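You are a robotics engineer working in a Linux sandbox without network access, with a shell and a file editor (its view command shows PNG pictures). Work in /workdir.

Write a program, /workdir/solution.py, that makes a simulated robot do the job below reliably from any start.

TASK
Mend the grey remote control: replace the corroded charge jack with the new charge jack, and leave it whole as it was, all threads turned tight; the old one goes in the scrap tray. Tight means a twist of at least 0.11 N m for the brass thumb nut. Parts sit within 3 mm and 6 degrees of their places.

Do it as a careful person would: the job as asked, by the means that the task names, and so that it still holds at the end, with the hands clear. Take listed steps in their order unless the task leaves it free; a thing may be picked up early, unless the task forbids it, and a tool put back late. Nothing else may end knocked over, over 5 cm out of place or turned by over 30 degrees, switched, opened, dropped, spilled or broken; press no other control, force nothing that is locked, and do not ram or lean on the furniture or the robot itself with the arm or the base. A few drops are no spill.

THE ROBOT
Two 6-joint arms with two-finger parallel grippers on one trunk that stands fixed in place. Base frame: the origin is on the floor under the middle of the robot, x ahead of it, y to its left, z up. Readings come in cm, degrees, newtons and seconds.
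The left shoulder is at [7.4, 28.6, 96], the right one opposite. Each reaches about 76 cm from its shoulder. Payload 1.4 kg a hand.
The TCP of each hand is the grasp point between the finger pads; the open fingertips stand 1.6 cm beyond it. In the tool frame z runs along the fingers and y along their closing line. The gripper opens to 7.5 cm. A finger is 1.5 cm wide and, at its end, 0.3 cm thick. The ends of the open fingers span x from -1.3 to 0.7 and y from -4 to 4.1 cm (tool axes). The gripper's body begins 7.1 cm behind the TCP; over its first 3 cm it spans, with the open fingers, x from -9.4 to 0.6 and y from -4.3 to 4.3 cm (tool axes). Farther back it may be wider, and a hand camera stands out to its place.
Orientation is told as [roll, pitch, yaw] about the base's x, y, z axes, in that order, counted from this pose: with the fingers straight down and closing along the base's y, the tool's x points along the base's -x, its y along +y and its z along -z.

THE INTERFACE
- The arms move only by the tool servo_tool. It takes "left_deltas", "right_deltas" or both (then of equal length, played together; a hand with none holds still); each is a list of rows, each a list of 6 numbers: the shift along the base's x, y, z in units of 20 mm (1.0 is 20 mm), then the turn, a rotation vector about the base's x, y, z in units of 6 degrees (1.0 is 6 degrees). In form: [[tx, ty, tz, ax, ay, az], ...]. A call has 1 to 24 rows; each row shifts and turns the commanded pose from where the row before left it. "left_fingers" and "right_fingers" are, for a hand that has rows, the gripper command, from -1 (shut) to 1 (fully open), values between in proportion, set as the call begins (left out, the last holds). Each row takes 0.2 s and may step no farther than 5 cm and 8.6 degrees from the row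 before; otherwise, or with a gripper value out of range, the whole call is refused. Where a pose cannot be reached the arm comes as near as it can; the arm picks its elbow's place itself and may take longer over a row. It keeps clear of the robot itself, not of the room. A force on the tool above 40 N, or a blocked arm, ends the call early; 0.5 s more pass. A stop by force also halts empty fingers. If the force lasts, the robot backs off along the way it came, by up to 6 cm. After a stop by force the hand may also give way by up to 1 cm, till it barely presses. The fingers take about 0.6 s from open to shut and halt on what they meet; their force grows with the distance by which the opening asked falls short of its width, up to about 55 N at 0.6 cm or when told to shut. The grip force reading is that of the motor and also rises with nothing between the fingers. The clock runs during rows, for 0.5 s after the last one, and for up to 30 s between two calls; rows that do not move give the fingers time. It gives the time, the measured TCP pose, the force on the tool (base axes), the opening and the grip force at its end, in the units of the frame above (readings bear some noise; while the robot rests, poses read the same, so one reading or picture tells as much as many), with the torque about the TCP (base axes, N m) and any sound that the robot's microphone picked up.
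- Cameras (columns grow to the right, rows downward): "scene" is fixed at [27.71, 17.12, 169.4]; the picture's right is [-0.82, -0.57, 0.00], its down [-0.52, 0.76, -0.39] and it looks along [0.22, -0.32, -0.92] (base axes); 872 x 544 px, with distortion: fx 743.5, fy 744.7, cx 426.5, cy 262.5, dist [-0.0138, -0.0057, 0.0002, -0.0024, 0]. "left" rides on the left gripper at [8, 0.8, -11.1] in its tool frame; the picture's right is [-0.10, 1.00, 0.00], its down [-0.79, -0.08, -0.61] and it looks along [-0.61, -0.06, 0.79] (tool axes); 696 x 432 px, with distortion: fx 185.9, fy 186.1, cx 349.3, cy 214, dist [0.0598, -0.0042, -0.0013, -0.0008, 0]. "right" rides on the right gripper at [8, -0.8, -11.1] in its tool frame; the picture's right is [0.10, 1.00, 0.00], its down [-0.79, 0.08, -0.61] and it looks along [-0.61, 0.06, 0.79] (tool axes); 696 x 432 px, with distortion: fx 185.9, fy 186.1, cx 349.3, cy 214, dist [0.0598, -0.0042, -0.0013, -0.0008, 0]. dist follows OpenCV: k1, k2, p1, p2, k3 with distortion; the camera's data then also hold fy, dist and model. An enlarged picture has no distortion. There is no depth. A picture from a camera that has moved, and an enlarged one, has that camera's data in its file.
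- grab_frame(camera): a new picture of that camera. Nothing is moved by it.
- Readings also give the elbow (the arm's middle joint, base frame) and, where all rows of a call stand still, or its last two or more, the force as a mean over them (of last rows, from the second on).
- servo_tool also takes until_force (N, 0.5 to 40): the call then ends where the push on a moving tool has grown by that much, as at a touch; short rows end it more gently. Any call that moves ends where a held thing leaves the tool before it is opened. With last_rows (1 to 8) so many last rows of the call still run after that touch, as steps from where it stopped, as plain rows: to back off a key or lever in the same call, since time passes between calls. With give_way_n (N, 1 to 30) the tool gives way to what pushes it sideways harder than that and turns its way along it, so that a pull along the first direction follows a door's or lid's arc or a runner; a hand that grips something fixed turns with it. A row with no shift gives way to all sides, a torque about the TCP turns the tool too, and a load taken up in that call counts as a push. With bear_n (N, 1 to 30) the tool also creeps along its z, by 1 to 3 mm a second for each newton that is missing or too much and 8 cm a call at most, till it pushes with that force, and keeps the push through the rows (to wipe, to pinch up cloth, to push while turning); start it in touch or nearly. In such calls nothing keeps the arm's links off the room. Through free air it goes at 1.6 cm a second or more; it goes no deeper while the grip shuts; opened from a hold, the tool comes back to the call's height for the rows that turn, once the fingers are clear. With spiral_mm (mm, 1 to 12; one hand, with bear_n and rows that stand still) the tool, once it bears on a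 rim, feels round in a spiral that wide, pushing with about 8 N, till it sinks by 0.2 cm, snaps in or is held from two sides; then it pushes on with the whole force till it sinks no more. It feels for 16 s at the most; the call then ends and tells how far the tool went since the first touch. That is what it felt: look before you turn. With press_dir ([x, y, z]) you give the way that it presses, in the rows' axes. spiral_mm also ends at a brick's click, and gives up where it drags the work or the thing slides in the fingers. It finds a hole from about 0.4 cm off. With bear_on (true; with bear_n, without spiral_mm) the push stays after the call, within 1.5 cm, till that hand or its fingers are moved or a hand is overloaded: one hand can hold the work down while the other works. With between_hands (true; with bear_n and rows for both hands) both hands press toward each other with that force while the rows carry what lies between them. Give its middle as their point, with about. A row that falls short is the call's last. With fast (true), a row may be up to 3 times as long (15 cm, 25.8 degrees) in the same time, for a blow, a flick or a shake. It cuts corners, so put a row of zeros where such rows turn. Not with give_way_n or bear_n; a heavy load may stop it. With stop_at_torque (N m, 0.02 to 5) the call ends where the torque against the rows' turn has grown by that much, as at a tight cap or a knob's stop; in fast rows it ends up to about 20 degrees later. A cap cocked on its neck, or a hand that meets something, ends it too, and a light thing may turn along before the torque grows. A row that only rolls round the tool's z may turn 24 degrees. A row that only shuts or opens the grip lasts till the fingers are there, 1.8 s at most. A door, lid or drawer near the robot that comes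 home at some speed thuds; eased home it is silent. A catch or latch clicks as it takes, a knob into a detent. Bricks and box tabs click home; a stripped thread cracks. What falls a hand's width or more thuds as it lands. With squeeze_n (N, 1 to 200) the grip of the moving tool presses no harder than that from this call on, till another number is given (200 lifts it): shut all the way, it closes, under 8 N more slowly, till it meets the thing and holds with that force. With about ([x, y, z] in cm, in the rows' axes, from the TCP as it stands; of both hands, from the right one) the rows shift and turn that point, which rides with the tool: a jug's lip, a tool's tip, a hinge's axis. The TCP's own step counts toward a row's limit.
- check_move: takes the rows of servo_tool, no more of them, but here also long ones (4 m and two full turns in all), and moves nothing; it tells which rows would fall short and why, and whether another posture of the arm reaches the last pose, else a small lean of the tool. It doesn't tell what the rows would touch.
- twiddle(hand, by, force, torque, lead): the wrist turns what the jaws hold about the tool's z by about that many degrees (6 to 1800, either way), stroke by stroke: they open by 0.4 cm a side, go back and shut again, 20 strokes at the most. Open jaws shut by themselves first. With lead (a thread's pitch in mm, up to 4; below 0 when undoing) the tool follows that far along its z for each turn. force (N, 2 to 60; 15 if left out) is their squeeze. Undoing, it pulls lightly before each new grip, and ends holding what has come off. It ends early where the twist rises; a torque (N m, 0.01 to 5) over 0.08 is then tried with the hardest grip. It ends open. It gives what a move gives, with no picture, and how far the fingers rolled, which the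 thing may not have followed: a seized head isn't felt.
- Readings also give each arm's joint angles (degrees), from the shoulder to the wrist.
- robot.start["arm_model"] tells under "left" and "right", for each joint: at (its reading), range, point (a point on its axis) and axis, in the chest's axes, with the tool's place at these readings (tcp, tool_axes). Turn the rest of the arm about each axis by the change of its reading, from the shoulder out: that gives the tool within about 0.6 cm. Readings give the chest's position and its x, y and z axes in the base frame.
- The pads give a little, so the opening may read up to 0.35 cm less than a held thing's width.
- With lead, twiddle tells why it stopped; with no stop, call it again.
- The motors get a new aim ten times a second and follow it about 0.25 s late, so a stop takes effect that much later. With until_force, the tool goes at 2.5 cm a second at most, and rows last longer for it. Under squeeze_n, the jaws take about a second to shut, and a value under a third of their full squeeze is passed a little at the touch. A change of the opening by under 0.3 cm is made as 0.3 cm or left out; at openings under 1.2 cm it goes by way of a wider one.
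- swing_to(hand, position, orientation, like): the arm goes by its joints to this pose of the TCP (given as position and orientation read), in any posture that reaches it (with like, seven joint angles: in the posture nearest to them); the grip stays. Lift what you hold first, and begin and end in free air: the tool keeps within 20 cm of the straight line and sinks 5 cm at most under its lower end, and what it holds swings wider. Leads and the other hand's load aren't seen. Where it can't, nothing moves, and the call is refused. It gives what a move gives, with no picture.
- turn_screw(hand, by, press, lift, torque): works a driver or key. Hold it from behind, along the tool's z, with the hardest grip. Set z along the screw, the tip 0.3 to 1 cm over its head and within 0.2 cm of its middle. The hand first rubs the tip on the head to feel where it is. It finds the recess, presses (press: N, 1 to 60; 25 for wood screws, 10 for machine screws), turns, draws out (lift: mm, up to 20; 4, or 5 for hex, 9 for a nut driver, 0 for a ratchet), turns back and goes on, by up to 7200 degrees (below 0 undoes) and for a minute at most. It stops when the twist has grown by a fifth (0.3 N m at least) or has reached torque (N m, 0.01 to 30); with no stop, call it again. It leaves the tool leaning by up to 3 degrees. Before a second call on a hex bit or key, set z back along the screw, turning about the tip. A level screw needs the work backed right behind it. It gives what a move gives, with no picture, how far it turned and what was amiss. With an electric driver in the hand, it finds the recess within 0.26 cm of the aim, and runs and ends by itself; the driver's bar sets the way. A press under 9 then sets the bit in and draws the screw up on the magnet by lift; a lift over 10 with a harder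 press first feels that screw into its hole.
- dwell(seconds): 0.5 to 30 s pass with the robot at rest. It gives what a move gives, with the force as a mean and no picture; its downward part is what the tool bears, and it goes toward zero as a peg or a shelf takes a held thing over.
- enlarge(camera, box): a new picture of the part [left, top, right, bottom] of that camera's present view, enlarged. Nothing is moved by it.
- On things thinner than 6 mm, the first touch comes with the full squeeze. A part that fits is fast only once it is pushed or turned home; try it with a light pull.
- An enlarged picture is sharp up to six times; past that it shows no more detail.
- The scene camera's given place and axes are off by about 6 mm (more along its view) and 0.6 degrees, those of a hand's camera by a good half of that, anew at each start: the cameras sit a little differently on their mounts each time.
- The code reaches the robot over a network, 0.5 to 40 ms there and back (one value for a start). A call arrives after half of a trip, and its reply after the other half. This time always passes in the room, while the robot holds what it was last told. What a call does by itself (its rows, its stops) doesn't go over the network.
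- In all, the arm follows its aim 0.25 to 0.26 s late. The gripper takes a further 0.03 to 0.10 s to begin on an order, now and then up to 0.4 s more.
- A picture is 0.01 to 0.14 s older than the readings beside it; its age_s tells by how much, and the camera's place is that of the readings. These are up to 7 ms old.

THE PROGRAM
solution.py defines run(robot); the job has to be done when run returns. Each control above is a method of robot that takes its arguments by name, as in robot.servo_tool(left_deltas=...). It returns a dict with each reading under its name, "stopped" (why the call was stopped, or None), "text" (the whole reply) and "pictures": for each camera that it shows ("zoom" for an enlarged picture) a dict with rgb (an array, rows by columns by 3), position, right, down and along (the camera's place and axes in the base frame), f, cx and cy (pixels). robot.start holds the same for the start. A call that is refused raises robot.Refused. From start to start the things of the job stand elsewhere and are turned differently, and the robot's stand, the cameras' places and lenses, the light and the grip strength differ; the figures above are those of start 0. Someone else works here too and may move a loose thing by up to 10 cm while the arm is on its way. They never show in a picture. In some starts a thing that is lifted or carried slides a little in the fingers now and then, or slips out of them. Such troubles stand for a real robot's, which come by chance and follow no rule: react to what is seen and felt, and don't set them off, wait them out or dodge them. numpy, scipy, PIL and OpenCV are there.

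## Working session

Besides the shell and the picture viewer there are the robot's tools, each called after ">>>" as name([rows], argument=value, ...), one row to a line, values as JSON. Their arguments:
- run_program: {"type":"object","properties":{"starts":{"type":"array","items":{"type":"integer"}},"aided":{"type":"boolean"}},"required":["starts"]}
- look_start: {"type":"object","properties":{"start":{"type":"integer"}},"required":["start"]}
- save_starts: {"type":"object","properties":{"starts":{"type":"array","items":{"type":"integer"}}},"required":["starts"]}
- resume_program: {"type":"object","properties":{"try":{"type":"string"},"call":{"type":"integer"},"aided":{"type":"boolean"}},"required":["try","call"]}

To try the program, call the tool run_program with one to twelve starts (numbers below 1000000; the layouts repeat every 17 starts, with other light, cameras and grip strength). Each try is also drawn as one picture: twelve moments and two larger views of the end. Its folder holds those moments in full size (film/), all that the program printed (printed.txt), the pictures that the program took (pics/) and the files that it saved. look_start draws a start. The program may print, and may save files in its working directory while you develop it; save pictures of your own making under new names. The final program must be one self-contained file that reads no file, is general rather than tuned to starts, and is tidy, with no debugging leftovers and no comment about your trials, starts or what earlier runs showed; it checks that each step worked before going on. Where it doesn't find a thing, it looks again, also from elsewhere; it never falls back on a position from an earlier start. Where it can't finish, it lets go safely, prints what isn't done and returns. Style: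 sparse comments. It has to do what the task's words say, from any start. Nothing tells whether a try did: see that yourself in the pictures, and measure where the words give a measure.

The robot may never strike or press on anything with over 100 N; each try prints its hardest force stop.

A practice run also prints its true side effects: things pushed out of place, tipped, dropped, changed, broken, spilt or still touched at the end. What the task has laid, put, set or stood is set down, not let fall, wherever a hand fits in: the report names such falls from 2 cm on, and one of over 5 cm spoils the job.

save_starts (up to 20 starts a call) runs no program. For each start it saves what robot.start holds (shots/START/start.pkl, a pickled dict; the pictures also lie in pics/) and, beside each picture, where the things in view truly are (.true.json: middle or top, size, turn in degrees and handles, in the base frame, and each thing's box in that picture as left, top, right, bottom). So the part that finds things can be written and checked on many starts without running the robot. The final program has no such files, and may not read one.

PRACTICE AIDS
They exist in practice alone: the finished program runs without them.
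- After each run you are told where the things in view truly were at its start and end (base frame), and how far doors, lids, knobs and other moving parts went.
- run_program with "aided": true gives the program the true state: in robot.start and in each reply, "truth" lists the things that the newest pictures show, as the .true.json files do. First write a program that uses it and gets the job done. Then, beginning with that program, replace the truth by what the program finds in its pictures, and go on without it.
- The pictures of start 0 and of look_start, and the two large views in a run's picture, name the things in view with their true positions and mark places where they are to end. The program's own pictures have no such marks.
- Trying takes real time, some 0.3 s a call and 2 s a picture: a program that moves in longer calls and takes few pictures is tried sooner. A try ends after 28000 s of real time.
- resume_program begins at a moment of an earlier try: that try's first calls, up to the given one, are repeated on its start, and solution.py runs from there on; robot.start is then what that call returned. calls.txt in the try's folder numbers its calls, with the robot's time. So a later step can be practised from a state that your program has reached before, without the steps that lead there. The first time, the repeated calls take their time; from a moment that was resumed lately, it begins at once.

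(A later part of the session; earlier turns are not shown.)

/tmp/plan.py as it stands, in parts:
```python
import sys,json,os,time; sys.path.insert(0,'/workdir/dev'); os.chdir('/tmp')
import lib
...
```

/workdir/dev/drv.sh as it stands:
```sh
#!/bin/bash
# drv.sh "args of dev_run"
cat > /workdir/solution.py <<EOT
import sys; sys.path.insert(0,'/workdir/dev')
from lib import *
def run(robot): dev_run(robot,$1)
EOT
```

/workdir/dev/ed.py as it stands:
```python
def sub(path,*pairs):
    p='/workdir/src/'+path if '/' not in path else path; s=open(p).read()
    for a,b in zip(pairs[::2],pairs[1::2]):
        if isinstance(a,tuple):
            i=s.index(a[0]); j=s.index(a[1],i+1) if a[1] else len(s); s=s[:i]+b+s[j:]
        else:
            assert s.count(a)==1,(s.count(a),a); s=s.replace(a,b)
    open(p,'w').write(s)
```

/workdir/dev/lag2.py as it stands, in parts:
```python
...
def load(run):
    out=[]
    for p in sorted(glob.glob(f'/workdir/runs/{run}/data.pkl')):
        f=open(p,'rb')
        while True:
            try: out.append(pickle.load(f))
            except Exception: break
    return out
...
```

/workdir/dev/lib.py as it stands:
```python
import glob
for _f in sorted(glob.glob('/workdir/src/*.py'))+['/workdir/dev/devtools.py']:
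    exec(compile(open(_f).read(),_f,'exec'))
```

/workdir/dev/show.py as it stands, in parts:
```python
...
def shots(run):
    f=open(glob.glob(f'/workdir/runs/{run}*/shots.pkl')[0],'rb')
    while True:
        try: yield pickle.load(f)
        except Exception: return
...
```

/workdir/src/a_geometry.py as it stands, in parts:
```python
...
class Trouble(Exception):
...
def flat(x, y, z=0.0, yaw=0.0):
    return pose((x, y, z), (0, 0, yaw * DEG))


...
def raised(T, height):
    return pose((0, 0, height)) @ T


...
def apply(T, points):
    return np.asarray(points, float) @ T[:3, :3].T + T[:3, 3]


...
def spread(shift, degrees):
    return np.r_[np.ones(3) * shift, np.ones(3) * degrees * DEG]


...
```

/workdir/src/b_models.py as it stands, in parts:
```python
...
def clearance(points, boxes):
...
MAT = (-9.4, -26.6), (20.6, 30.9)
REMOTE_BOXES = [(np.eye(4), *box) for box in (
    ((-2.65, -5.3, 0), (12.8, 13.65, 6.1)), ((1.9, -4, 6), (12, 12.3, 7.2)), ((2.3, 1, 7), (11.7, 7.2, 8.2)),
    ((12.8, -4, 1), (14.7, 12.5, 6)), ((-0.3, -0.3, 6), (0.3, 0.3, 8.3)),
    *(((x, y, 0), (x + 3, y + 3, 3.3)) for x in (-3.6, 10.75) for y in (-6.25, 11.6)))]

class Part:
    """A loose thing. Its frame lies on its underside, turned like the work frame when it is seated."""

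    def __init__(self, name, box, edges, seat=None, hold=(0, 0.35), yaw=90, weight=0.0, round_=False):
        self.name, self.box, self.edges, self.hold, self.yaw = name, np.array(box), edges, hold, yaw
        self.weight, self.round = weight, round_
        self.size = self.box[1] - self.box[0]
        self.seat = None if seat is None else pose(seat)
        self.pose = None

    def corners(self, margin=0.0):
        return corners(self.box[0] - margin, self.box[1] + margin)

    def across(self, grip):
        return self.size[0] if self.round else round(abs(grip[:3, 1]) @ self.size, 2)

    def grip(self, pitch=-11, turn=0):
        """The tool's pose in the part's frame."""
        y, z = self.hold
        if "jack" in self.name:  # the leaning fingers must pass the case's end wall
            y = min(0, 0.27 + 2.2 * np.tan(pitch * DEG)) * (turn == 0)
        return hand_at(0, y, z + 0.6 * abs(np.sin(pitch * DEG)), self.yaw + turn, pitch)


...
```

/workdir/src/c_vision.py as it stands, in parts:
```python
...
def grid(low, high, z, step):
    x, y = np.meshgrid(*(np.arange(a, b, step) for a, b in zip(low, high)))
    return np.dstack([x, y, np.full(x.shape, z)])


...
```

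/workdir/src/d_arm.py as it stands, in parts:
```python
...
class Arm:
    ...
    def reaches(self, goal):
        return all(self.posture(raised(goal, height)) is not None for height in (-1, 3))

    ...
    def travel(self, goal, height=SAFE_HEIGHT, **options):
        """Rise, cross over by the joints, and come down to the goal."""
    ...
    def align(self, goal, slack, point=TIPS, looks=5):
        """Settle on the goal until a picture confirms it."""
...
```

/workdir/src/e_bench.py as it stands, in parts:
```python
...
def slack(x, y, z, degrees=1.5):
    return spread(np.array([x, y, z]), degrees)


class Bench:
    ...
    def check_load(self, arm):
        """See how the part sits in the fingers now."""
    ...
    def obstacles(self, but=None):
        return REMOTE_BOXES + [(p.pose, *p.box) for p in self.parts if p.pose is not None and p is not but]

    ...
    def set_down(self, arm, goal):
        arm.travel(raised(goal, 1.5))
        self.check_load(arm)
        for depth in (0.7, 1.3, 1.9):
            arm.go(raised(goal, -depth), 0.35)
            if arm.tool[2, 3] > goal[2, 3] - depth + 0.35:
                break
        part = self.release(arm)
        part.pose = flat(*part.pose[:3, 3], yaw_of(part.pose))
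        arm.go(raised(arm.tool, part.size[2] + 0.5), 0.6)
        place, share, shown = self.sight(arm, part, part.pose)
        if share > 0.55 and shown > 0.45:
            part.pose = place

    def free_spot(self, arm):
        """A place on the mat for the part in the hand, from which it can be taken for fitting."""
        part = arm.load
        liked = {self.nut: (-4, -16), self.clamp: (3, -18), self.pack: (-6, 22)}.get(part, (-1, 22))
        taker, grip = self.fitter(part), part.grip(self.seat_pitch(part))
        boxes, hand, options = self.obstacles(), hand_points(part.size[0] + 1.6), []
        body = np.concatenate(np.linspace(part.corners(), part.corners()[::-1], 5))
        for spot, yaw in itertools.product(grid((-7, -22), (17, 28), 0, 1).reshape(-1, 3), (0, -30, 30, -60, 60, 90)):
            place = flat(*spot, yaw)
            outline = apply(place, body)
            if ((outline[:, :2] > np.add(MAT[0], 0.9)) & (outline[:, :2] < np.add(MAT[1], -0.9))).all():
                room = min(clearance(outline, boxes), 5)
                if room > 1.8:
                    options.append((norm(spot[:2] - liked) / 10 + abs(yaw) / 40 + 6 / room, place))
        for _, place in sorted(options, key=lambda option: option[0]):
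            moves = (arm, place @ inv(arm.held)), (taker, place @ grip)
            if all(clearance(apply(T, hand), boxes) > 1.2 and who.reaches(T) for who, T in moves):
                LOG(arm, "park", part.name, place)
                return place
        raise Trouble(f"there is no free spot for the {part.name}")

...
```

View /tmp/k.png

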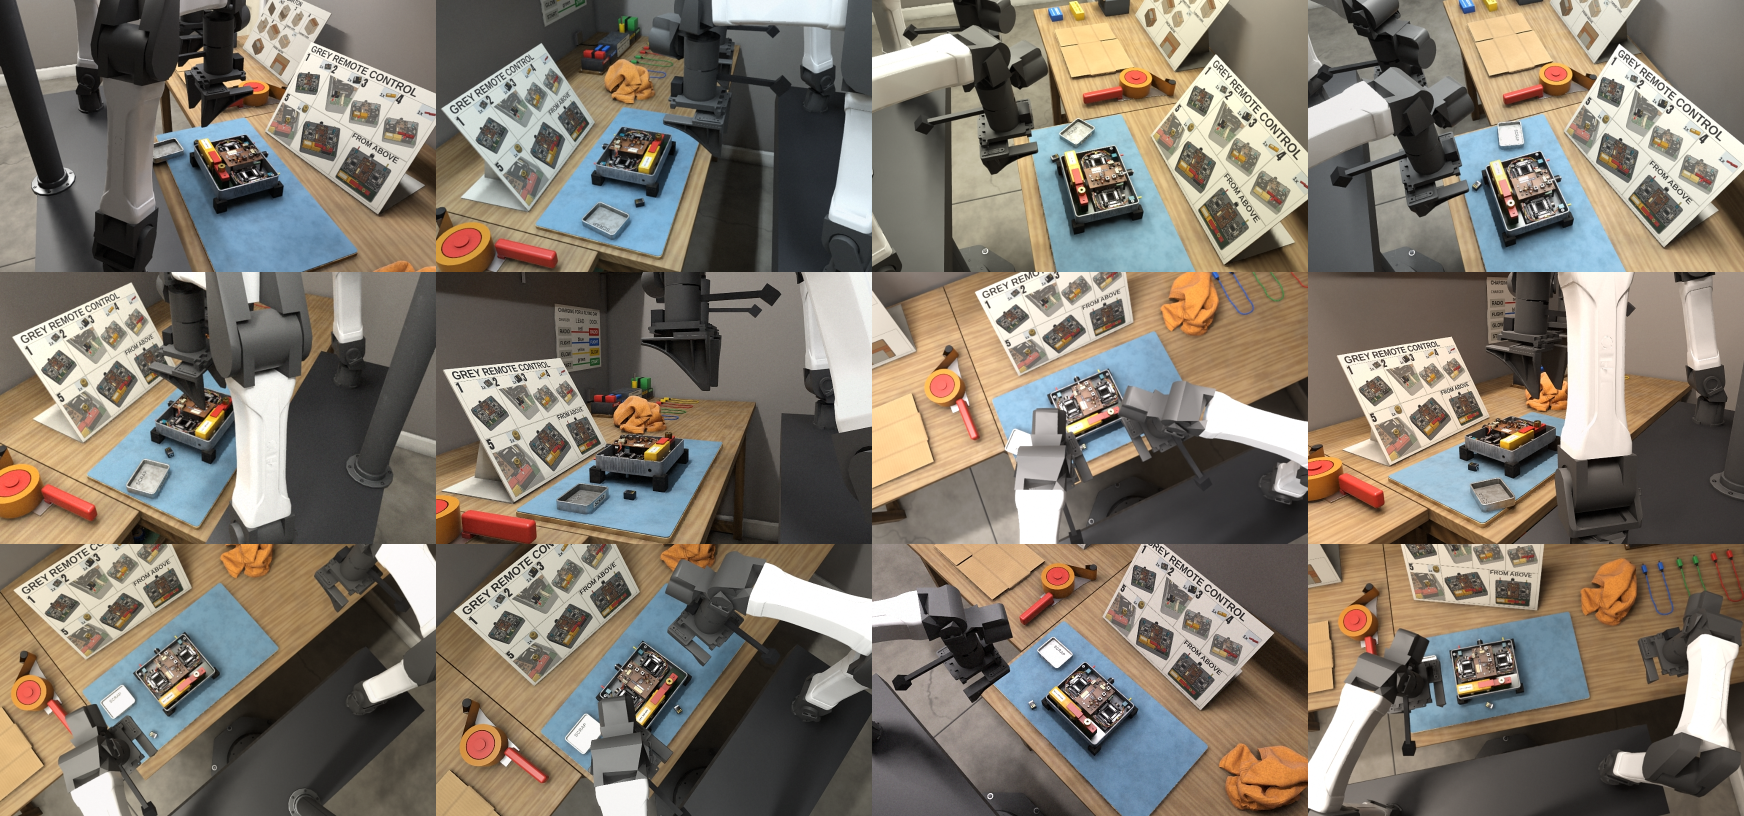

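```bash
cd /workdir && cat > /tmp/e6.py <<'EOF'
import sys; sys.path.insert(0,'/workdir/dev')
from ed import sub
sub('b_models.py',
'''

class Part:''','''KEEP_OUT = [(np.eye(4), *box) for box in (
    ((23, -60, 0), (60, 60, 35)), ((6, 37.5, 0), (60, 60, 5)), ((8, -60, 0), (60, -30, 7)))]


class Part:''')
sub('e_bench.py',
'''        return REMOTE_BOXES + [(p.pose, *p.box) for p in self.parts if p.pose is not None and p is not but]''',
'''        loose = [(part.pose, *part.box) for part in self.parts if part.pose is not None and part is not but]
        return REMOTE_BOXES + KEEP_OUT + loose''',
('        for spot, yaw in itertools.product(grid((-7','        raise Trouble(f"there is no free spot'),
'''        for spot, yaw in itertools.product(grid((-7, -22), (17, 29), 0, 1).reshape(-1, 3), range(-90, 91, 30)):
            place = flat(*spot, yaw)
            outline = apply(place, body)
            if ((outline[:, :2] > np.add(MAT[0], -1)) & (outline[:, :2] < np.add(MAT[1], 2.2))).all():
                room = min(clearance(outline, boxes), 5)
                if room > 1:
                    options.append((norm(spot[:2] - liked) / 10 + abs(yaw) / 40 + 6 / room, place))
        options.sort(key=lambda option: option[0])
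        for needed, (_, place) in itertools.product((1.2, 0.6), options[:400]):
            moves = (arm, place @ inv(arm.held)), (taker, place @ grip)
            if all(clearance(apply(T, hand), boxes) > needed and who.reaches(T) for who, T in moves):
                LOG(arm, "park", part.name, place)
                return place
''',
'''        arm.travel(raised(goal, 1.5))
        self.check_load(arm)
''','''        arm.travel(raised(goal, 2))
        self.check_load(arm)
        arm.align(raised(goal, 2), slack(0.3, 0.3, 0.4, 2), looks=1)
''')
EOF
python /tmp/e6.py && python /tmp/plan.py
```

```text
0 tray(7 26) l(-6 29 y-120 p-27 r0) T(7 25 y-90 p-15 r0) | jack L(-4 20 y-99 p-11 r0)1.9 l(-3 20 y-0 p-11 r0) L(-3 20 y-90 p-15 r0)2.3 | pack L(-6 28 y-120 p-27 r0)3.4 11s
1 tray(-9 21) l(8 25 y-90 p-27 r0) T(-9 21 y-90 p-11 r0) | jack L(1 21 y-54 p-11 r0)3.1 l(1 23 y90 p-11 r0) L(1 23 y-90 p-11 r0)3.3 | pack L(8 24 y-90 p-11 r0)5.4 12s
2 tray(10 24) l(-7 25 y-90 p-27 r0) T(10 24 y-90 p-11 r0) | jack L(-6 5 y-36 p-38 r0)1.2 l(0 21 y-120 p-38 r0) L(0 21 y-30 p-11 r-0)3.6 | pack L(-7 24 y-90 p-11 r0)6.1 12s
3 tray(5 26) l(-7 27 y-90 p-27 r0) T(5 25 y-90 p-11 r0) | jack L(-0 18 y34 p-11 r0)0.6 | pack L(-7 26 y-90 p-11 r0)5.1 9s
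4 tray(5 26) l(-7 29 y-90 p-27 r0) T(5 25 y-90 p-15 r0) | jack L(-3 18 y14 p-15 r0)0.7 | pack L(-7 28 y-90 p-27 r0)4.5 9s
5 tray(8 25) l(-7 25 y-90 p-27 r0) T(8 25 y-90 p-15 r0) | jack L(-6 12 y34 p-38 r0)1.1 l(0 27 y60 p-38 r0) L(-0 27 y-120 p-15 r0)2.6 | pack L(-7 24 y-90 p-27 r0)8.3 12s
6 tray(6 25) l(-7 25 y-90 p-27 r0) T(6 25 y-90 p-11 r0) | jack L(7 16 y-122 p-38 r0)1.1 l(-1 22 y-120 p-38 r0) L(-1 22 y-30 p-11 r-0)2.4 | pack L(-7 24 y-90 p-11 r0)6.1 12s
7 tray(10 24) l(-7 25 y-90 p-27 r0) T(10 23 y-90 p-15 r0) | jack L(2 19 y-92 p-11 r0)1.4 l(0 22 y-0 p-11 r0) L(-0 22 y-90 p-15 r0)3.3 | pack L(-7 24 y-90 p-23 r0)7.9 12s
8 tray(10 24) l(-7 25 y-90 p-27 r0) T(10 23 y-90 p-18 r7) | jack L(4 18 y-41 p-25 r0)1.1 l(-0 22 y-120 p-25 r0) L(0 22 y-30 p-15 r0)3.5 | pack L(-7 24 y-90 p-27 r0)8.3 13s
9 tray(3 27) l(-7 27 y-90 p-27 r0) T(3 27 y-90 p-11 r0) | jack L(-5 11 y6 p-38 r0)1.1 l(11 21 y-0 p-38 r0) L(11 21 y-90 p-11 r0)2.7 | pack L(-7 26 y-90 p-11 r0)2.0 11s
10 tray(10 24) l(-7 25 y-90 p-27 r0) T(10 23 y-90 p-15 r0) | jack L(10 16 y-91 p-38 r-0)1.1 l(0 21 y-120 p-38 r0) L(0 21 y-30 p-15 r0)3.5 | pack L(-7 24 y-90 p-23 r0)7.9 12s
11 tray(10 24) l(-7 25 y-90 p-27 r0) T(10 24 y-90 p-11 r0) | jack L(8 17 y-87 p-38 r15)1.2 l(0 26 y60 p-38 r0) L(-0 26 y-120 p-11 r0)3.3 | pack L(-7 24 y-90 p-15 r0)6.7 12s
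12 tray(-5 23) l(6 28 y-90 p-27 r0) T(-5 23 y-90 p-11 r0) | jack L(7 17 y10 p-11 r-15)1.2 l(13 22 y-90 p-11 r0) L(13 22 y-90 p-11 r0)3.3 | pack L(6 27 y-90 p-11 r0)3.7 11s
13 tray(10 24) l(-7 25 y-90 p-27 r0) T(10 24 y-90 p-11 r0) | jack L(2 21 y-129 p-11 r0)2.3 l(0 22 y-0 p-11 r0) L(-0 22 y-90 p-11 r0)3.3 | pack L(-7 24 y-90 p-11 r0)6.1 12s
14 tray(10 24) l(1 25 y-90 p-27 r0) T(10 24 y-90 p-11 r0) | jack L(-5 22 y23 p-11 r0)1.9 | pack L(1 24 y-90 p-11 r0)3.1 9s
15 tray(10 24) l(-7 25 y-90 p-27 r0) T(10 24 y-90 p-11 r0) | jack L(-6 3 y-18 p-38 r0)1.9 l(0 26 y60 p-38 r0) L(-0 26 y-120 p-11 r0)3.3 | pack L(-7 24 y-90 p-11 r0)6.1 12s
16 tray(10 24) l(-6 28 y-90 p-27 r0) T(10 24 y-90 p-11 r0) | jack L(-6 16 y-104 p-11 r0)1.0 | pack L(-6 27 y-90 p-11 r0)8.1 9s
```

```bash
cd /workdir && dev/drv.sh "'031_start0/job159.pkl',attempts=3" && python -m pyflakes <(python - <<'EOF'
import glob
print(''.join(open(f).read() for f in sorted(glob.glob('/workdir/src/*.py'))))
EOF
) 2>&1 | grep -v "LOG\|TRUTH" | head
```

```text
python3.13: No module named pyflakes
```

>>> resume_program(try="031_start0", call=159, aided=true)

```text
start 0: the program ran to its end; ended at 1160 s after 628 calls; force stops 0; side effects: none; picture: runs/040_start0/film.png
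truly, at the start (base frame, cm): yellow battery pack middle [46.9, -7.0, 81.5], turned -90.0 degrees; red pack clamp middle [46.9, -13.3, 82.4], turned -90.0 degrees; new charge jack middle [43.1, 4.7, 75.9], turned 171.0 degrees; brass thumb nut middle [46.9, -15.4, 83.2], turned -90.0 degrees; scrap tray top [53.6, 10.2, 75.6], turned 58.0 degrees; grey remote control middle [52.9, -11.2, 79.4], turned -90.0 degrees; repair board middle [52.5, -13.2, 76.2], turned -90.0 degrees; scrap tray middle [53.6, 10.2, 76.1], turned 58.0 degrees
truly, at the end (base frame, cm): yellow battery pack middle [46.8, -7.1, 81.5], turned -90.0 degrees; red pack clamp middle [46.8, -13.4, 82.4], turned -91.0 degrees; new charge jack middle [46.8, -3.1, 79.2], turned -91.0 degrees; brass thumb nut middle [46.7, -15.4, 83.2], turned 58.0 degrees; corroded charge jack middle [53.4, 9.5, 76.3], turned -90.0 degrees; scrap tray top [53.5, 10.2, 75.6], turned 57.0 degrees; grey remote control middle [52.8, -11.3, 79.4], turned -91.0 degrees; repair board middle [52.4, -13.2, 76.2], turned -90.0 degrees; brown carton right bottom flap middle [60.2, 44.5, 74.4], turned to -0.0 degrees (shut 90.0, open 0.0); brown carton back bottom flap middle [59.8, 47.5, 75.1], turned to 0.0 degrees (shut 90.0, open 0.0); scrap tray middle [53.5, 10.2, 76.1], turned 57.0 degrees
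truly, parts that move: brown carton right bottom flap turns from 90 (shut) to 0 (open) degrees: -0 at the start, -0 to -0 on the way, -0 at the end; brown carton back bottom flap turns from 90 (shut) to 0 (open) degrees: 0 at the start, 0 to 0 on the way, 0 at the end; brown carton right wall turns from 90 (shut) to 0 (open) degrees: 2 at the start, 2 to 2 on the way, 2 at the end; brown carton back wall turns from 90 (shut) to 0 (open) degrees: 178 at the start, 178 to 178 on the way, 178 at the end; brown carton right top flap turns from 90 (shut) to 0 (open) degrees: -0 at the start, -0 to -0 on the way, -0 at the end
3@160 4@216 [265 the corroded jack does not come out] [310 the scrap tray has moved] 5@343 6@417 [457 the battery pack is not seated] 7@556 8@593 9@785 real 1214s
```

```bash
cd /workdir && awk '$1>=190 && $1<=345' runs/040_start0/log.txt | grep -vE "nudge|anchor| fix " | cut -c1-170
```

```text
191 r go [-0.18 -0.09 -0.01 -0.35 0.36 0.05] 
192 r drive [-0.16 0.45 -0.72 -0.21 0.27 0.52] (0, 8, -22) [1.90 -3.20 15.20] 0.00 
193 l grip 2.81 54.80 
194 l drive [0.07 -0.00 0.11 -0.01 -0.09 0.04] [-0.70 0.97 4.00] [4.20 -3.00 -0.30] 2.81 
195 l drive [0.12 0.06 0.15 -0.01 -0.09 0.14] [-1.05 1.46 6.00] [2.40 -1.60 -0.30] 2.81 
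196 l drive [0.08 0.04 0.23 -0.11 -0.08 0.15] [-1.41 1.95 8.00] [6.60 -4.10 -1.10] 2.81 
197 l drive [0.11 0.08 0.34 -0.11 -0.08 0.15] [-1.76 2.44 10.00] [6.00 -4.20 -1.50] 2.81 
198 l drive [0.14 0.09 0.40 -0.11 -0.17 0.29] [-2.11 2.92 12.00] [4.80 -3.80 -3.70] 2.81 
199 l drive [0.16 0.11 0.49 -0.11 -0.17 0.29] [-2.46 3.41 14.00] [7.50 -4.30 -4.10] 2.81 
200 l drive [0.34 -0.29 3.71 -2.41 -1.95 0.14] [-2.81 3.90 16.00] [0.40 -0.40 -3.40] 2.81 
201 l go [0.06 -0.19 0.22 -0.31 0.03 -0.09] 
202 r drive [0.05 0.12 -0.03 0.47 0.13 -0.15] (0, 0, 0) [1.10 0.30 1.10] 0.00 
203 r go [0.12 -0.05 0.28 -0.20 -0.15 -0.09] 
204 r go [0.10 0.02 0.42 -0.09 -0.42 0.24] 
207 r travel [-0.01 0.00 -0.21 -0.08 1.01 0.19] 
207 l park battery pack [-6.00 28.00 0.00 0.00 0.00 -30.00]
210 l travel [0.09 -0.15 0.09 -0.18 -0.33 -0.19] 
211 l load [-0.07 0.02 0.03 -0.43 -0.08 0.27] 0.84 87 [-6.12 28.08 1.92 -0.09 -0.13 -29.86] T(-5.30 28.07 2.20 y-30 t1)
212 l go [0.02 -0.02 -0.44 -0.18 -0.33 0.01] 
214 l grip 3.91 0.10 
215 l go [-0.10 0.01 -0.13 0.08 0.28 -0.03] 
216 l sight battery pack [-6.09 28.02 -0.30 0.32 -0.02 -30.35] 0.99 1.00 T(-5.30 28.07 -0.00 y-30 t0)
219 l travel [-0.11 -0.00 -0.08 0.15 -0.04 -0.19] 
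221 l go [0.14 -0.14 0.44 -0.45 -0.37 -0.13] 
227 l go [0.03 -0.04 -0.19 -0.01 0.11 -0.16] 
245 l grip 1.40 31.40 
247 r travel [0.03 0.04 0.32 0.07 -0.23 0.13] 
249 r go [-0.19 0.06 -0.14 -0.03 0.45 0.11] 
253 r go [-0.24 0.12 -0.19 -0.26 0.47 0.14] 
254 r drive [-0.25 0.36 -0.69 -1.09 0.30 0.59] (0, 8, -22) [2.10 -4.90 16.80] 0.00 
255 l grip 1.37 54.40 
256 l drive [-0.01 0.00 -0.06 0.10 -0.01 -0.10] [-0.61 0.55 4.00] [-0.50 0.10 -2.40] 1.37 
257 l drive [-0.03 0.05 0.25 0.20 -0.02 -0.01] [-0.92 0.82 6.00] [-0.70 1.70 0.10] 1.37 pop
258 l go [0.17 -0.16 0.56 -0.24 -0.36 -0.19] 
259 r drive [0.01 -0.04 0.00 -0.30 -0.04 0.04] (0, 0, 0) [-1.40 -0.70 1.00] 0.00 
260 r go [0.19 -0.03 0.36 0.10 -0.45 0.14] 
261 r go [0.16 0.05 0.34 -0.11 -0.71 0.22] 
264 l grip 2.47 0.10 
265 l go [0.11 -0.11 0.35 -0.11 -0.19 0.05] 
269 r travel [-0.03 -0.05 -0.26 0.23 0.89 0.06] 
271 l travel [-0.01 -0.10 0.46 -0.24 -0.37 -0.20] 
273 l go [0.08 -0.13 0.45 -0.24 -0.35 0.08] 
281 l go [0.04 -0.12 -0.08 -0.06 0.04 -0.03] 
285 l grip 1.39 32.00 
287 r travel [-0.01 0.07 0.08 -0.14 0.20 -0.24] 
289 r go [-0.17 0.06 -0.18 -0.09 0.18 -0.06] 
293 r go [-0.13 -0.08 -0.20 -0.31 0.05 -0.09] 
294 r drive [-0.16 0.33 -0.74 -0.00 0.07 0.34] (0, 8, -22) [0.30 -3.20 17.30] 0.00 
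295 l grip 1.37 55.00 
296 l drive [-0.13 0.03 0.06 0.11 0.09 -0.03] [-0.57 0.52 4.00] [-1.90 1.60 -1.30] 1.37 
297 l drive [-0.01 -0.02 0.41 -0.01 -0.10 -0.08] [-0.85 0.78 6.00] [0.30 -0.40 -1.50] 1.37 
298 l drive [-0.08 0.05 0.67 0.11 0.09 -0.03] [-1.13 1.03 8.00] [-0.80 0.50 -2.50] 1.37 
299 l drive [0.12 -0.13 1.81 -0.66 -0.72 0.02] [-1.42 1.29 10.00] [5.20 -4.20 -0.80] 1.37 
300 l go [0.09 -0.05 -0.06 -0.31 0.03 -0.19] 
301 r drive [0.08 0.03 -0.06 0.57 -0.27 -0.14] (0, 0, 0) [-0.60 -0.50 3.90] 0.00 
302 r go [0.04 0.06 0.40 0.14 -0.48 -0.09] 
303 r go [0.08 0.08 0.44 -0.04 -0.65 -0.01] 
304 l choose 0.00 4.04 [7.77 25.97 2.63 0.00 -14.90 -90.00]
306 r travel [-0.00 -0.04 -0.10 0.24 0.44 0.14] 
309 l travel [0.02 -0.03 -0.00 -0.16 -0.18 0.10] 
310 l sight scrap tray [6.36 25.12 -0.26 0.00 -0.28 147.36] 0.71 0.89 T(6.80 25.57 -0.00 y148 t0)
312 l park corroded jack [-2.00 25.00 0.00 0.00 0.00 0.00]
315 l travel [-0.09 0.04 -0.16 -0.14 0.36 -0.02] 
316 l load [-0.37 0.03 -0.45 0.04 13.68 -0.00] 0.96 23 [-1.87 24.87 2.77 13.82 -0.32 0.01] T(-1.50 23.47 2.00 y-0 t2)
317 l go [-0.04 -0.02 -0.86 -0.07 -0.03 -0.02] 
319 l grip 2.47 0.00 
320 l go [0.32 -0.15 0.43 -0.34 -0.45 0.04] 
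321 l sight corroded jack [-1.95 23.85 0.11 0.08 0.15 0.16] 0.88 1.00 T(-1.60 23.47 0.00 y-0 t0)
321 l choose 0.00 1.50 [-1.94 23.94 2.42 -0.16 -14.92 -89.80]
323 l travel [-0.02 0.09 -0.15 0.15 0.12 -0.07] 
324 l sight corroded jack [-1.93 23.65 -0.10 0.34 -0.62 0.47] 0.99 1.00 T(-1.60 23.47 0.00 y-0 t0)
325 l go [0.01 -0.06 0.04 -0.16 -0.01 -0.19] 
326 l sight corroded jack [-1.91 23.65 -0.09 0.41 -1.10 0.87] 0.90 1.00 T(-1.60 23.47 0.00 y-0 t0)
327 l go [-0.01 -0.02 -0.00 -0.29 -0.27 -0.13] 
328 l sight corroded jack [-1.91 23.62 -0.12 0.36 -1.12 1.14] 0.75 1.00 T(-1.60 23.47 0.00 y-0 t0)
329 l grip 1.40 32.50 
330 l go [0.37 -0.26 0.52 -0.46 -0.74 -0.10] 
331 l load [0.05 0.02 -0.07 -0.07 1.67 -0.16] 1.00 42 [-2.28 23.99 0.94 2.50 -0.12 1.26] T(-2.00 23.77 1.00 y1 t1)
331 l choose 0.00 3.81 [6.35 25.28 2.70 -0.02 -16.33 -90.17]
334 l travel [0.00 0.04 -0.15 0.02 0.09 0.17] 
335 l sight scrap tray [6.46 25.12 -0.52 0.36 -0.07 147.45] 0.76 0.93 T(6.80 25.57 -0.00 y148 t0)
337 l travel [0.22 -0.10 0.36 -0.25 -0.56 -0.13] 
338 l load [0.05 0.01 -0.08 -0.07 1.31 -0.12] 1.00 42 [6.22 25.32 2.11 1.56 0.52 0.27] T(6.40 24.97 2.10 y-0 t2)
339 l go [-0.01 0.06 -0.55 0.00 -0.00 -0.01] 
341 l grip 2.50 0.10 
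342 l go [0.35 -0.16 0.78 -0.39 -1.02 0.11] 
343 l sight corroded jack [6.44 25.11 0.50 0.21 0.10 -0.47] 0.94 1.00 T(6.60 24.87 0.40 y-0 t0)
343 l choose 3.00 1.79 [-3.68 20.33 2.30 -0.20 -10.35 -98.76]
```

```bash
cd /workdir && awk '$1>=417 && $1<=790' runs/040_start0/log.txt | grep -E "wall|bay|press|sight|done|twist|onstud|onpin|load" | cut -c1-150
```

```text
422 l sight battery pack [-5.29 27.88 0.01 0.34 0.25 -30.21] 0.98 1.00 T(-5.30 27.97 -0.00 y-30 t0)
426 l sight battery pack [-5.29 27.82 -0.02 0.13 -0.29 -30.26] 0.98 1.00 T(-5.30 27.97 -0.00 y-30 t0)
428 l sight battery pack [-5.27 27.80 -0.06 0.07 -0.31 -30.50] 0.80 1.00 T(-5.30 27.97 -0.00 y-30 t0)
431 l load [-0.01 0.00 -0.02 -0.26 0.06 0.29] 0.90 96 [-5.59 27.84 1.18 0.03 -0.36 -30.42] T(-5.50 28.07 1.20 y-30 t0)
436 l load [0.02 0.02 -0.04 -0.40 -0.01 -0.07] 0.86 90 [0.29 8.70 8.10 -3.30 -4.87 0.68] T(0.20 8.77 8.10 y-0 t5)
446 l wall [-0.00 8.30 5.60 -4.16 -0.09 0.03] T(0.00 8.47 5.60 y-0 t4)
448 l bay [0.13 8.11 5.16 -0.98 0.11 0.72] T(0.00 8.37 5.20 y-0 t1)
450 l press [0.03 8.26 4.95 -0.71 0.06 0.01] T(0.00 8.37 4.90 y-0 t1)
457 l sight battery pack [-0.42 8.67 4.31 0.61 0.87 -0.07] 0.90 1.00 T(0.00 8.37 4.90 y-0 t1)
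522 l load [-0.59 0.02 -0.42 -0.67 -1.25 -0.08] 0.85 87 [-0.14 8.04 8.50 -0.99 -0.18 0.82] T(-0.20 8.07 8.50 y1 t1)
543 l wall [-0.03 8.31 5.87 -4.07 -0.07 -0.18] T(-0.10 8.47 5.90 y-0 t4)
546 l bay [0.01 8.31 5.61 -1.43 1.21 0.63] T(0.00 8.37 5.60 y-0 t3)
548 l bay [0.04 8.25 4.90 -0.63 0.81 0.58] T(0.00 8.37 4.90 y-0 t2)
550 l press [0.04 8.25 4.91 -0.60 0.83 0.55] T(0.00 8.37 4.90 y-0 t2)
556 l sight battery pack [0.03 8.25 4.97 -0.05 1.07 0.29] 0.88 1.00 T(0.00 8.37 5.00 y-0 t2)
563 r sight pack clamp [0.62 -18.07 -0.08 -0.25 -0.55 -0.37] 0.95 1.00 T(0.30 -17.93 0.02 y-0 t0)
565 r sight pack clamp [0.65 -17.90 -0.21 0.09 -0.62 -0.12] 0.94 1.00 T(0.30 -17.93 0.02 y-0 t0)
567 r sight pack clamp [0.67 -17.97 -0.28 0.26 -0.66 -0.31] 0.94 1.00 T(0.30 -17.93 0.02 y-0 t0)
574 r load [-0.00 -0.00 -0.02 -0.06 0.19 -0.09] 0.90 91 [0.33 -18.03 0.68 0.13 0.35 -0.71] T(-0.04 -17.93 0.83 y-1 t1)
579 r load [0.02 0.01 -0.01 0.01 0.33 -0.05] 0.91 95 [0.10 -0.09 9.58 -0.40 0.02 0.09] T(0.10 -0.13 9.62 y-0 t1)
585 r onstud [0.05 0.00 7.75 -0.00 -0.14 0.06] T(0.10 -0.03 7.83 y-0 t0)
587 r onpin [-0.01 -0.01 6.76 -0.07 0.15 0.05] T(0.00 -0.03 6.83 y-0 t1)
593 r sight pack clamp [0.04 0.07 6.12 0.67 -0.37 0.05] 0.85 1.00 T(0.00 -0.03 6.33 y-0 t0)
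597 r sight thumb nut [-5.86 -15.91 -0.42 -0.21 -0.69 -0.10] 0.83 1.00 T(-6.10 -15.73 0.00 y127 t0)
599 r sight thumb nut [-5.76 -15.85 -0.63 -0.31 -0.72 -0.10] 0.82 1.00 T(-6.10 -15.73 0.00 y127 t0)
601 r sight thumb nut [-5.69 -15.83 -0.60 -0.43 -0.72 -0.10] 0.81 1.00 T(-6.10 -15.73 0.00 y127 t0)
604 r load [-0.10 -0.00 0.09 0.01 0.22 0.00] 0.95 57 [-6.02 -15.79 0.39 -0.68 -0.06 -0.37] T(-6.30 -15.73 1.00 y126 t1)
609 r load [-0.02 0.01 0.03 0.04 -0.46 -0.00] 0.85 51 [0.16 0.10 9.87 0.64 0.56 0.09] T(0.20 0.07 9.90 y156 t1)
625 r onstud [-0.03 0.03 7.72 0.08 -0.41 0.09] T(0.00 -0.03 7.80 y154 t0)
636 r done 7.71 T(0.00 -0.03 7.70 y-153 t0)
640 r twist 3 [0.06 -0.06 0.04] -0.09 
641 r twist 6 [0.06 -0.12 0.04] -0.13 
642 r twist 9 [0.02 -0.04 0.06] -0.24 
649 r done 7.68 T(0.00 -0.03 7.70 y51 t0)
661 r done 7.64 T(0.00 -0.03 7.60 y-107 t0)
669 r done 7.61 T(0.00 -0.03 7.60 y92 t0)
676 r done 7.57 T(0.00 -0.03 7.60 y-63 t0)
684 r done 7.54 T(0.00 -0.03 7.50 y138 t0)
692 r done 7.50 T(0.00 -0.03 7.50 y-18 t0)
701 r done 7.47 T(0.00 -0.03 7.50 y-177 t0)
708 r done 7.43 T(0.00 -0.03 7.40 y27 t0)
717 r twist 3 [0.01 0.10 0.03] 0.07 
718 r twist 6 [0.00 0.14 0.10] 0.01 
719 r twist 9 [0.01 0.17 0.08] 0.29 
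720 r twist 12 [-0.02 0.10 0.09] 0.06 
721 r twist 15 [-0.02 0.10 0.07] 0.09 
722 r twist 18 [0.08 0.16 0.05] 0.11 
723 r twist 21 [0.01 0.13 0.11] 0.03 
724 r twist 24 [-0.05 0.17 0.10] 0.14 
725 r twist 27 [-0.05 0.16 0.07] 0.16 
726 r twist 30 [-0.08 0.20 0.08] -0.10 
727 r twist 33 [-0.05 0.13 0.11] -0.02 
728 r twist 36 [-0.08 0.11 0.07] 0.03 
729 r twist 39 [-0.10 0.07 0.02] -0.21 
729 r done 7.39 T(0.00 -0.03 7.40 y-171 t0)
738 r twist 3 [0.07 0.14 0.07] 0.55 
739 r twist 6 [0.01 0.18 0.05] 0.40 
740 r twist 9 [0.02 0.13 0.10] 0.22 
741 r twist 12 [0.00 0.19 0.07] 0.18 
742 r twist 15 [0.00 0.20 0.09] 0.20 
743 r twist 18 [0.02 0.23 0.10] 0.13 
744 r twist 21 [-0.10 0.16 0.08] 0.45 
745 r twist 24 [-0.03 0.15 0.06] 0.29 
746 r twist 27 [-0.03 0.17 0.08] -0.09 
746 r done 7.36 T(0.00 -0.03 7.30 y1 t0)
755 r twist 3 [0.08 0.07 0.10] 0.36 
756 r twist 6 [0.04 0.09 0.09] 0.08 
757 r twist 9 [0.08 0.05 0.11] 0.20 
758 r twist 12 [-0.09 0.15 0.11] 0.33 
759 r twist 15 [-0.04 0.16 0.12] 0.21 
760 r twist 18 [-0.04 0.12 0.09] 0.31 
761 r twist 21 [-0.03 0.15 0.08] 0.08 
762 r twist 24 [-0.06 0.16 0.08] 0.22 
763 r twist 27 [-0.08 0.07 0.07] -0.16 
763 r done 7.32 T(0.00 -0.03 7.30 y180 t0)
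772 r twist 3 [0.14 -0.16 0.15] 0.73 
773 r twist 6 [0.16 -0.26 0.23] 0.89 
774 r twist 9 [0.08 -0.18 0.22] 1.07 
775 r twist 12 [0.02 -0.19 0.25] 1.36 
776 r twist 15 [0.08 -0.18 0.30] 1.70 
777 r twist 18 [0.06 -0.13 0.34] 2.01 
777 r done 7.30 T(-0.03 -0.04 7.30 y149 t0)
785 r sight thumb nut [-0.02 0.05 7.19 -0.05 0.08 -0.00] 0.62 1.00 T(-0.03 -0.04 7.30 y149 t0)
```

```bash
cd /workdir && awk '$1>=433 && $1<=500' runs/040_start0/log.txt | grep -vE "nudge|anchor" | cut -c1-120; python dev/show.py 040 "n in (316,445,447,450,454,455,456,457)" 4 .62
```

```text
434 l travel [0.02 -0.24 0.10 3.60 4.79 -0.27] 
435 l fix [-0.38 -0.03 -0.12 -0.21 -0.35 0.12] 0.68 256
436 l load [0.02 0.02 -0.04 -0.40 -0.01 -0.07] 0.86 90 [0.29 8.70 8.10 -3.30 -4.87 0.68] T(0.20 8.77 8.10 y-0 t5)
437 l go [0.12 -0.11 0.00 -0.06 0.11 -0.04] 
438 l fix [0.12 0.12 -0.09 -0.10 -0.17 -0.10] 0.62 228
442 l fix [-0.05 -0.08 0.03 0.01 0.13 0.00] 0.61 223
443 l go [-0.02 -0.00 0.07 0.19 -0.14 0.07] 
444 l fix [-0.01 -0.03 0.03 0.11 -0.05 0.11] 0.59 212
445 l drive [0.18 0.04 -0.21 -0.07 -0.17 0.21] (0, 1.5, 0) [4.10 -6.20 -2.60] 2.83 
446 l fix [0.11 0.18 -0.17 -0.15 0.09 -0.12] 0.61 217
446 l wall [-0.00 8.30 5.60 -4.16 -0.09 0.03] T(0.00 8.47 5.60 y-0 t4)
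447 l drive [-0.30 -0.23 -0.19 -0.45 0.40 -0.01] (np.float64(-0.0), 0.7, -3) [-6.30 5.60 0.40] 2.83 
448 l fix [0.11 -0.42 0.22 0.56 0.54 0.54] 0.53 191
448 l bay [0.13 8.11 5.16 -0.98 0.11 0.72] T(0.00 8.37 5.20 y-0 t1)
449 l drive [0.07 -0.29 0.06 -0.90 0.02 0.16] (0, 0, -8) [3.90 -0.80 12.80] 2.83 
450 l fix [-0.15 0.04 0.38 -0.10 -0.19 -0.11] 0.64 230
450 l press [0.03 8.26 4.95 -0.71 0.06 0.01] T(0.00 8.37 4.90 y-0 t1)
451 l drive [0.05 -0.05 0.60 -0.69 0.15 0.27] (0, 0, 0) [-8.60 8.80 0.20] 2.83 
453 l grip 3.92 0.10 
454 l go [-0.14 0.00 -0.32 0.24 0.34 -0.07] 
455 l fix [-0.52 0.49 -1.01 -0.94 -1.79 -0.97] 0.40 152
456 l fix [-0.34 0.30 -0.69 -0.92 -0.86 0.05] 0.76 315
457 l sight battery pack [-0.42 8.67 4.31 0.61 0.87 -0.07] 0.90 1.00 T(0.00 8.37 4.90 y-0 t1)
461 l travel [0.14 -0.10 0.17 -0.27 -0.48 0.09] 
462 l fix [0.45 -0.06 0.25 0.60 0.48 -0.36] 0.74 319
463 l go [-0.00 0.13 -0.31 0.22 0.31 0.10] 
464 l fix [-0.04 -0.00 0.04 0.05 0.01 -0.04] 0.67 271
467 l fix [-0.03 -0.01 -0.01 0.06 0.07 0.07] 0.68 267
468 l go [0.03 0.13 -0.41 0.46 -0.08 0.14] 
469 l fix [-0.02 -0.05 0.03 -0.02 -0.04 0.07] 0.69 258
473 l fix [0.06 0.02 -0.01 0.03 0.06 -0.09] 0.69 254
477 l fix [0.02 0.03 0.05 0.02 -0.05 -0.02] 0.68 254
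481 l fix [-0.07 -0.10 0.08 0.02 0.05 0.08] 0.70 255
485 l fix [-0.08 -0.07 0.05 0.05 -0.02 0.08] 0.71 259
489 l grip 2.83 31.40 
491 r travel [-0.05 0.06 0.00 0.07 -0.14 0.15] 
492 r fix [0.09 -0.17 -0.08 0.09 -0.01 0.03] 0.74 300
493 r go [-0.20 0.01 -0.20 -0.08 0.44 0.10] 
494 r fix [-0.06 0.19 0.18 -0.06 0.02 -0.02] 0.74 284
496 r fix [0.03 0.04 0.01 -0.12 0.09 -0.07] 0.73 273
497 r go [-0.24 -0.12 -0.28 -0.39 0.31 0.06] 
498 r drive [-0.11 0.41 -0.68 -0.13 -0.07 1.01] (0, 8, -22) [1.40 -3.50 19.30] 0.00 
499 l grip 2.81 54.20 
500 l drive [0.06 0.13 -0.14 0.13 0.25 0.26] [-0.66 0.96 4.00] [-6.20 7.70 -0.50] 2.81 
5 [316, 450, 455, 456, 457]
```

View /tmp/k.png

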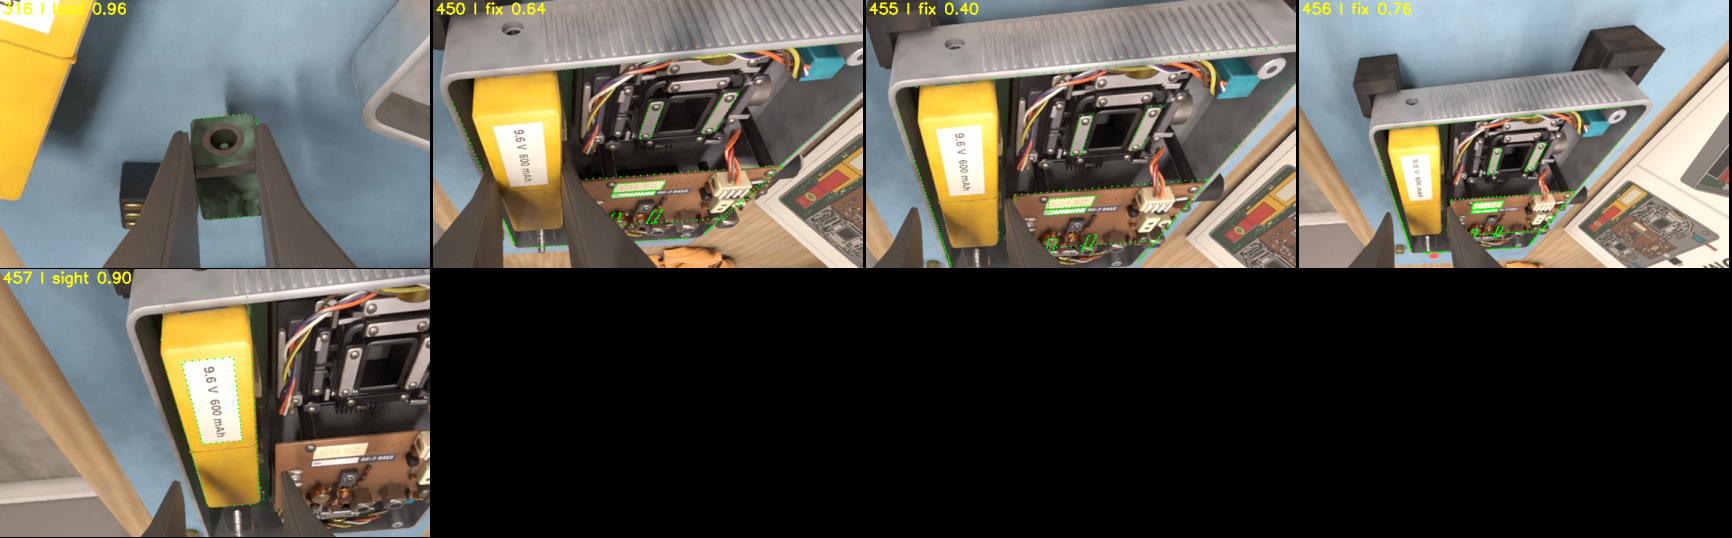

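```bash
cd /workdir && ls runs/040_start0/pics | head -3; ls runs/040_start0/pics | wc -l; sed -n 450,462p runs/040_start0/calls.txt | cut -c1-200; python - <<'EOF'
import json,glob,numpy as np
fs=sorted(glob.glob('/workdir/runs/040_start0/pics/*.json'))
print(len(fs)); print(json.load(open(fs[5])))
EOF
```

```text
192_zoom.json
192_zoom.png
201_zoom.json
298
450 691.9 s enlarge
451 693.4 s servo_tool
452 694.1 s servo_tool
453 695.1 s servo_tool
454 698.0 s servo_tool
455 698.0 s enlarge
456 698.0 s enlarge
457 698.2 s enlarge
458 699.0 s servo_tool
459 699.8 s servo_tool
460 700.5 s swing_to
461 703.2 s servo_tool
462 703.2 s enlarge
149
{'position': [48.23, 5.45, 89.71], 'right': [0.9813, -0.161, 0.1055], 'down': [-0.1628, -0.4012, 0.9014], 'along': [-0.1027, -0.9018, -0.4199], 'f': 535.6, 'cx': 141.0, 'cy': 280.0, 'age_s': 0.131}
```

```bash
cd /workdir && python - <<'EOF'
import json,glob,numpy as np,sys
sys.path.insert(0,'dev')
fs=sorted(glob.glob('/workdir/runs/040_start0/pics/*.json'))
print([f.split('/')[-1][:3] for f in fs][50:90])
from show import *
for d in shots('040'):
    if d['n'] in (450,455,456,457,462,464):
        C=d['tool']@d['mount']; print(d['n'],d['tag'],C[:3,3],d['f'],d['centre'],gap(np.eye(4),d['last']['r'][0])/spread(1,1),d['last']['r'][1:])
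        for f in fs:
            j=json.load(open(f))
            if abs(j['f']-d['f'])<.1 and abs(j['cx']-d['centre'][0])<.1 and abs(j['cy']-d['centre'][1])<.1: print('   ',f[-14:],j['position'],j['along'],j['age_s'])
EOF
```

```text
['407', '408', '409', '415', '419', '420', '421', '423', '426', '429', '433', '434', '435', '439', '441', '445', '449', '452', '457', '470', '471', '475', '477', '480', '485', '486', '488', '492', '494', '496', '498', '500', '505', '506', '507', '512', '514', '518', '520', '524']
450 fix [ 0.997 20.494 13.982] 517.4 [158.  301.4] [-0.151  0.044  0.38  -0.101 -0.191 -0.114] (np.float64(0.6353591160220995), np.int64(230))
    /500_zoom.json [48.26, 4.16, 90.28] [-0.1157, -0.8772, -0.4661] 0.132
455 fix [ 1.087 20.864 17.41 ] 521.8 [157.8 378.1] [-0.515  0.492 -1.01  -0.937 -1.792 -0.972] (np.float64(0.4021164021164021), np.int64(152))
    /505_zoom.json [48.43, 4.23, 93.43] [-0.1074, -0.8812, -0.4604] 0.112
456 fix [ 1.087 20.864 17.41 ] 339.2 [196.8 371. ] [-0.341  0.295 -0.693 -0.916 -0.856  0.048] (np.float64(0.7645631067961165), np.int64(315))
    /506_zoom.json [48.52, 4.2, 93.54] [-0.1057, -0.8825, -0.4582] 0.118
457 sight [ 0.941 20.803 16.808] 599.9 [377.2 392.1] [-0.417  0.366 -0.589  0.608  0.866 -0.07 ] (np.float64(0.9), np.int64(117))
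    /507_zoom.json [48.53, 4.21, 93.58] [-0.1052, -0.8828, -0.4579] 0.131
462 fix [ 0.529 22.23  16.383] 556.6 [111.2 353.2] [ 0.446 -0.063  0.246  0.6    0.477 -0.362] (np.float64(0.7418604651162791), np.int64(319))
    /512_zoom.json [47.92, 5.79, 92.95] [-0.1095, -0.9016, -0.4185] 0.11
464 fix [ 0.594 22.053 15.269] 549.1 [124.3 334.3] [-0.038 -0.002  0.038  0.047  0.009 -0.036] (np.float64(0.6658476658476659), np.int64(271))
    /514_zoom.json [47.99, 5.86, 91.52] [-0.1093, -0.9016, -0.4186] 0.118
```

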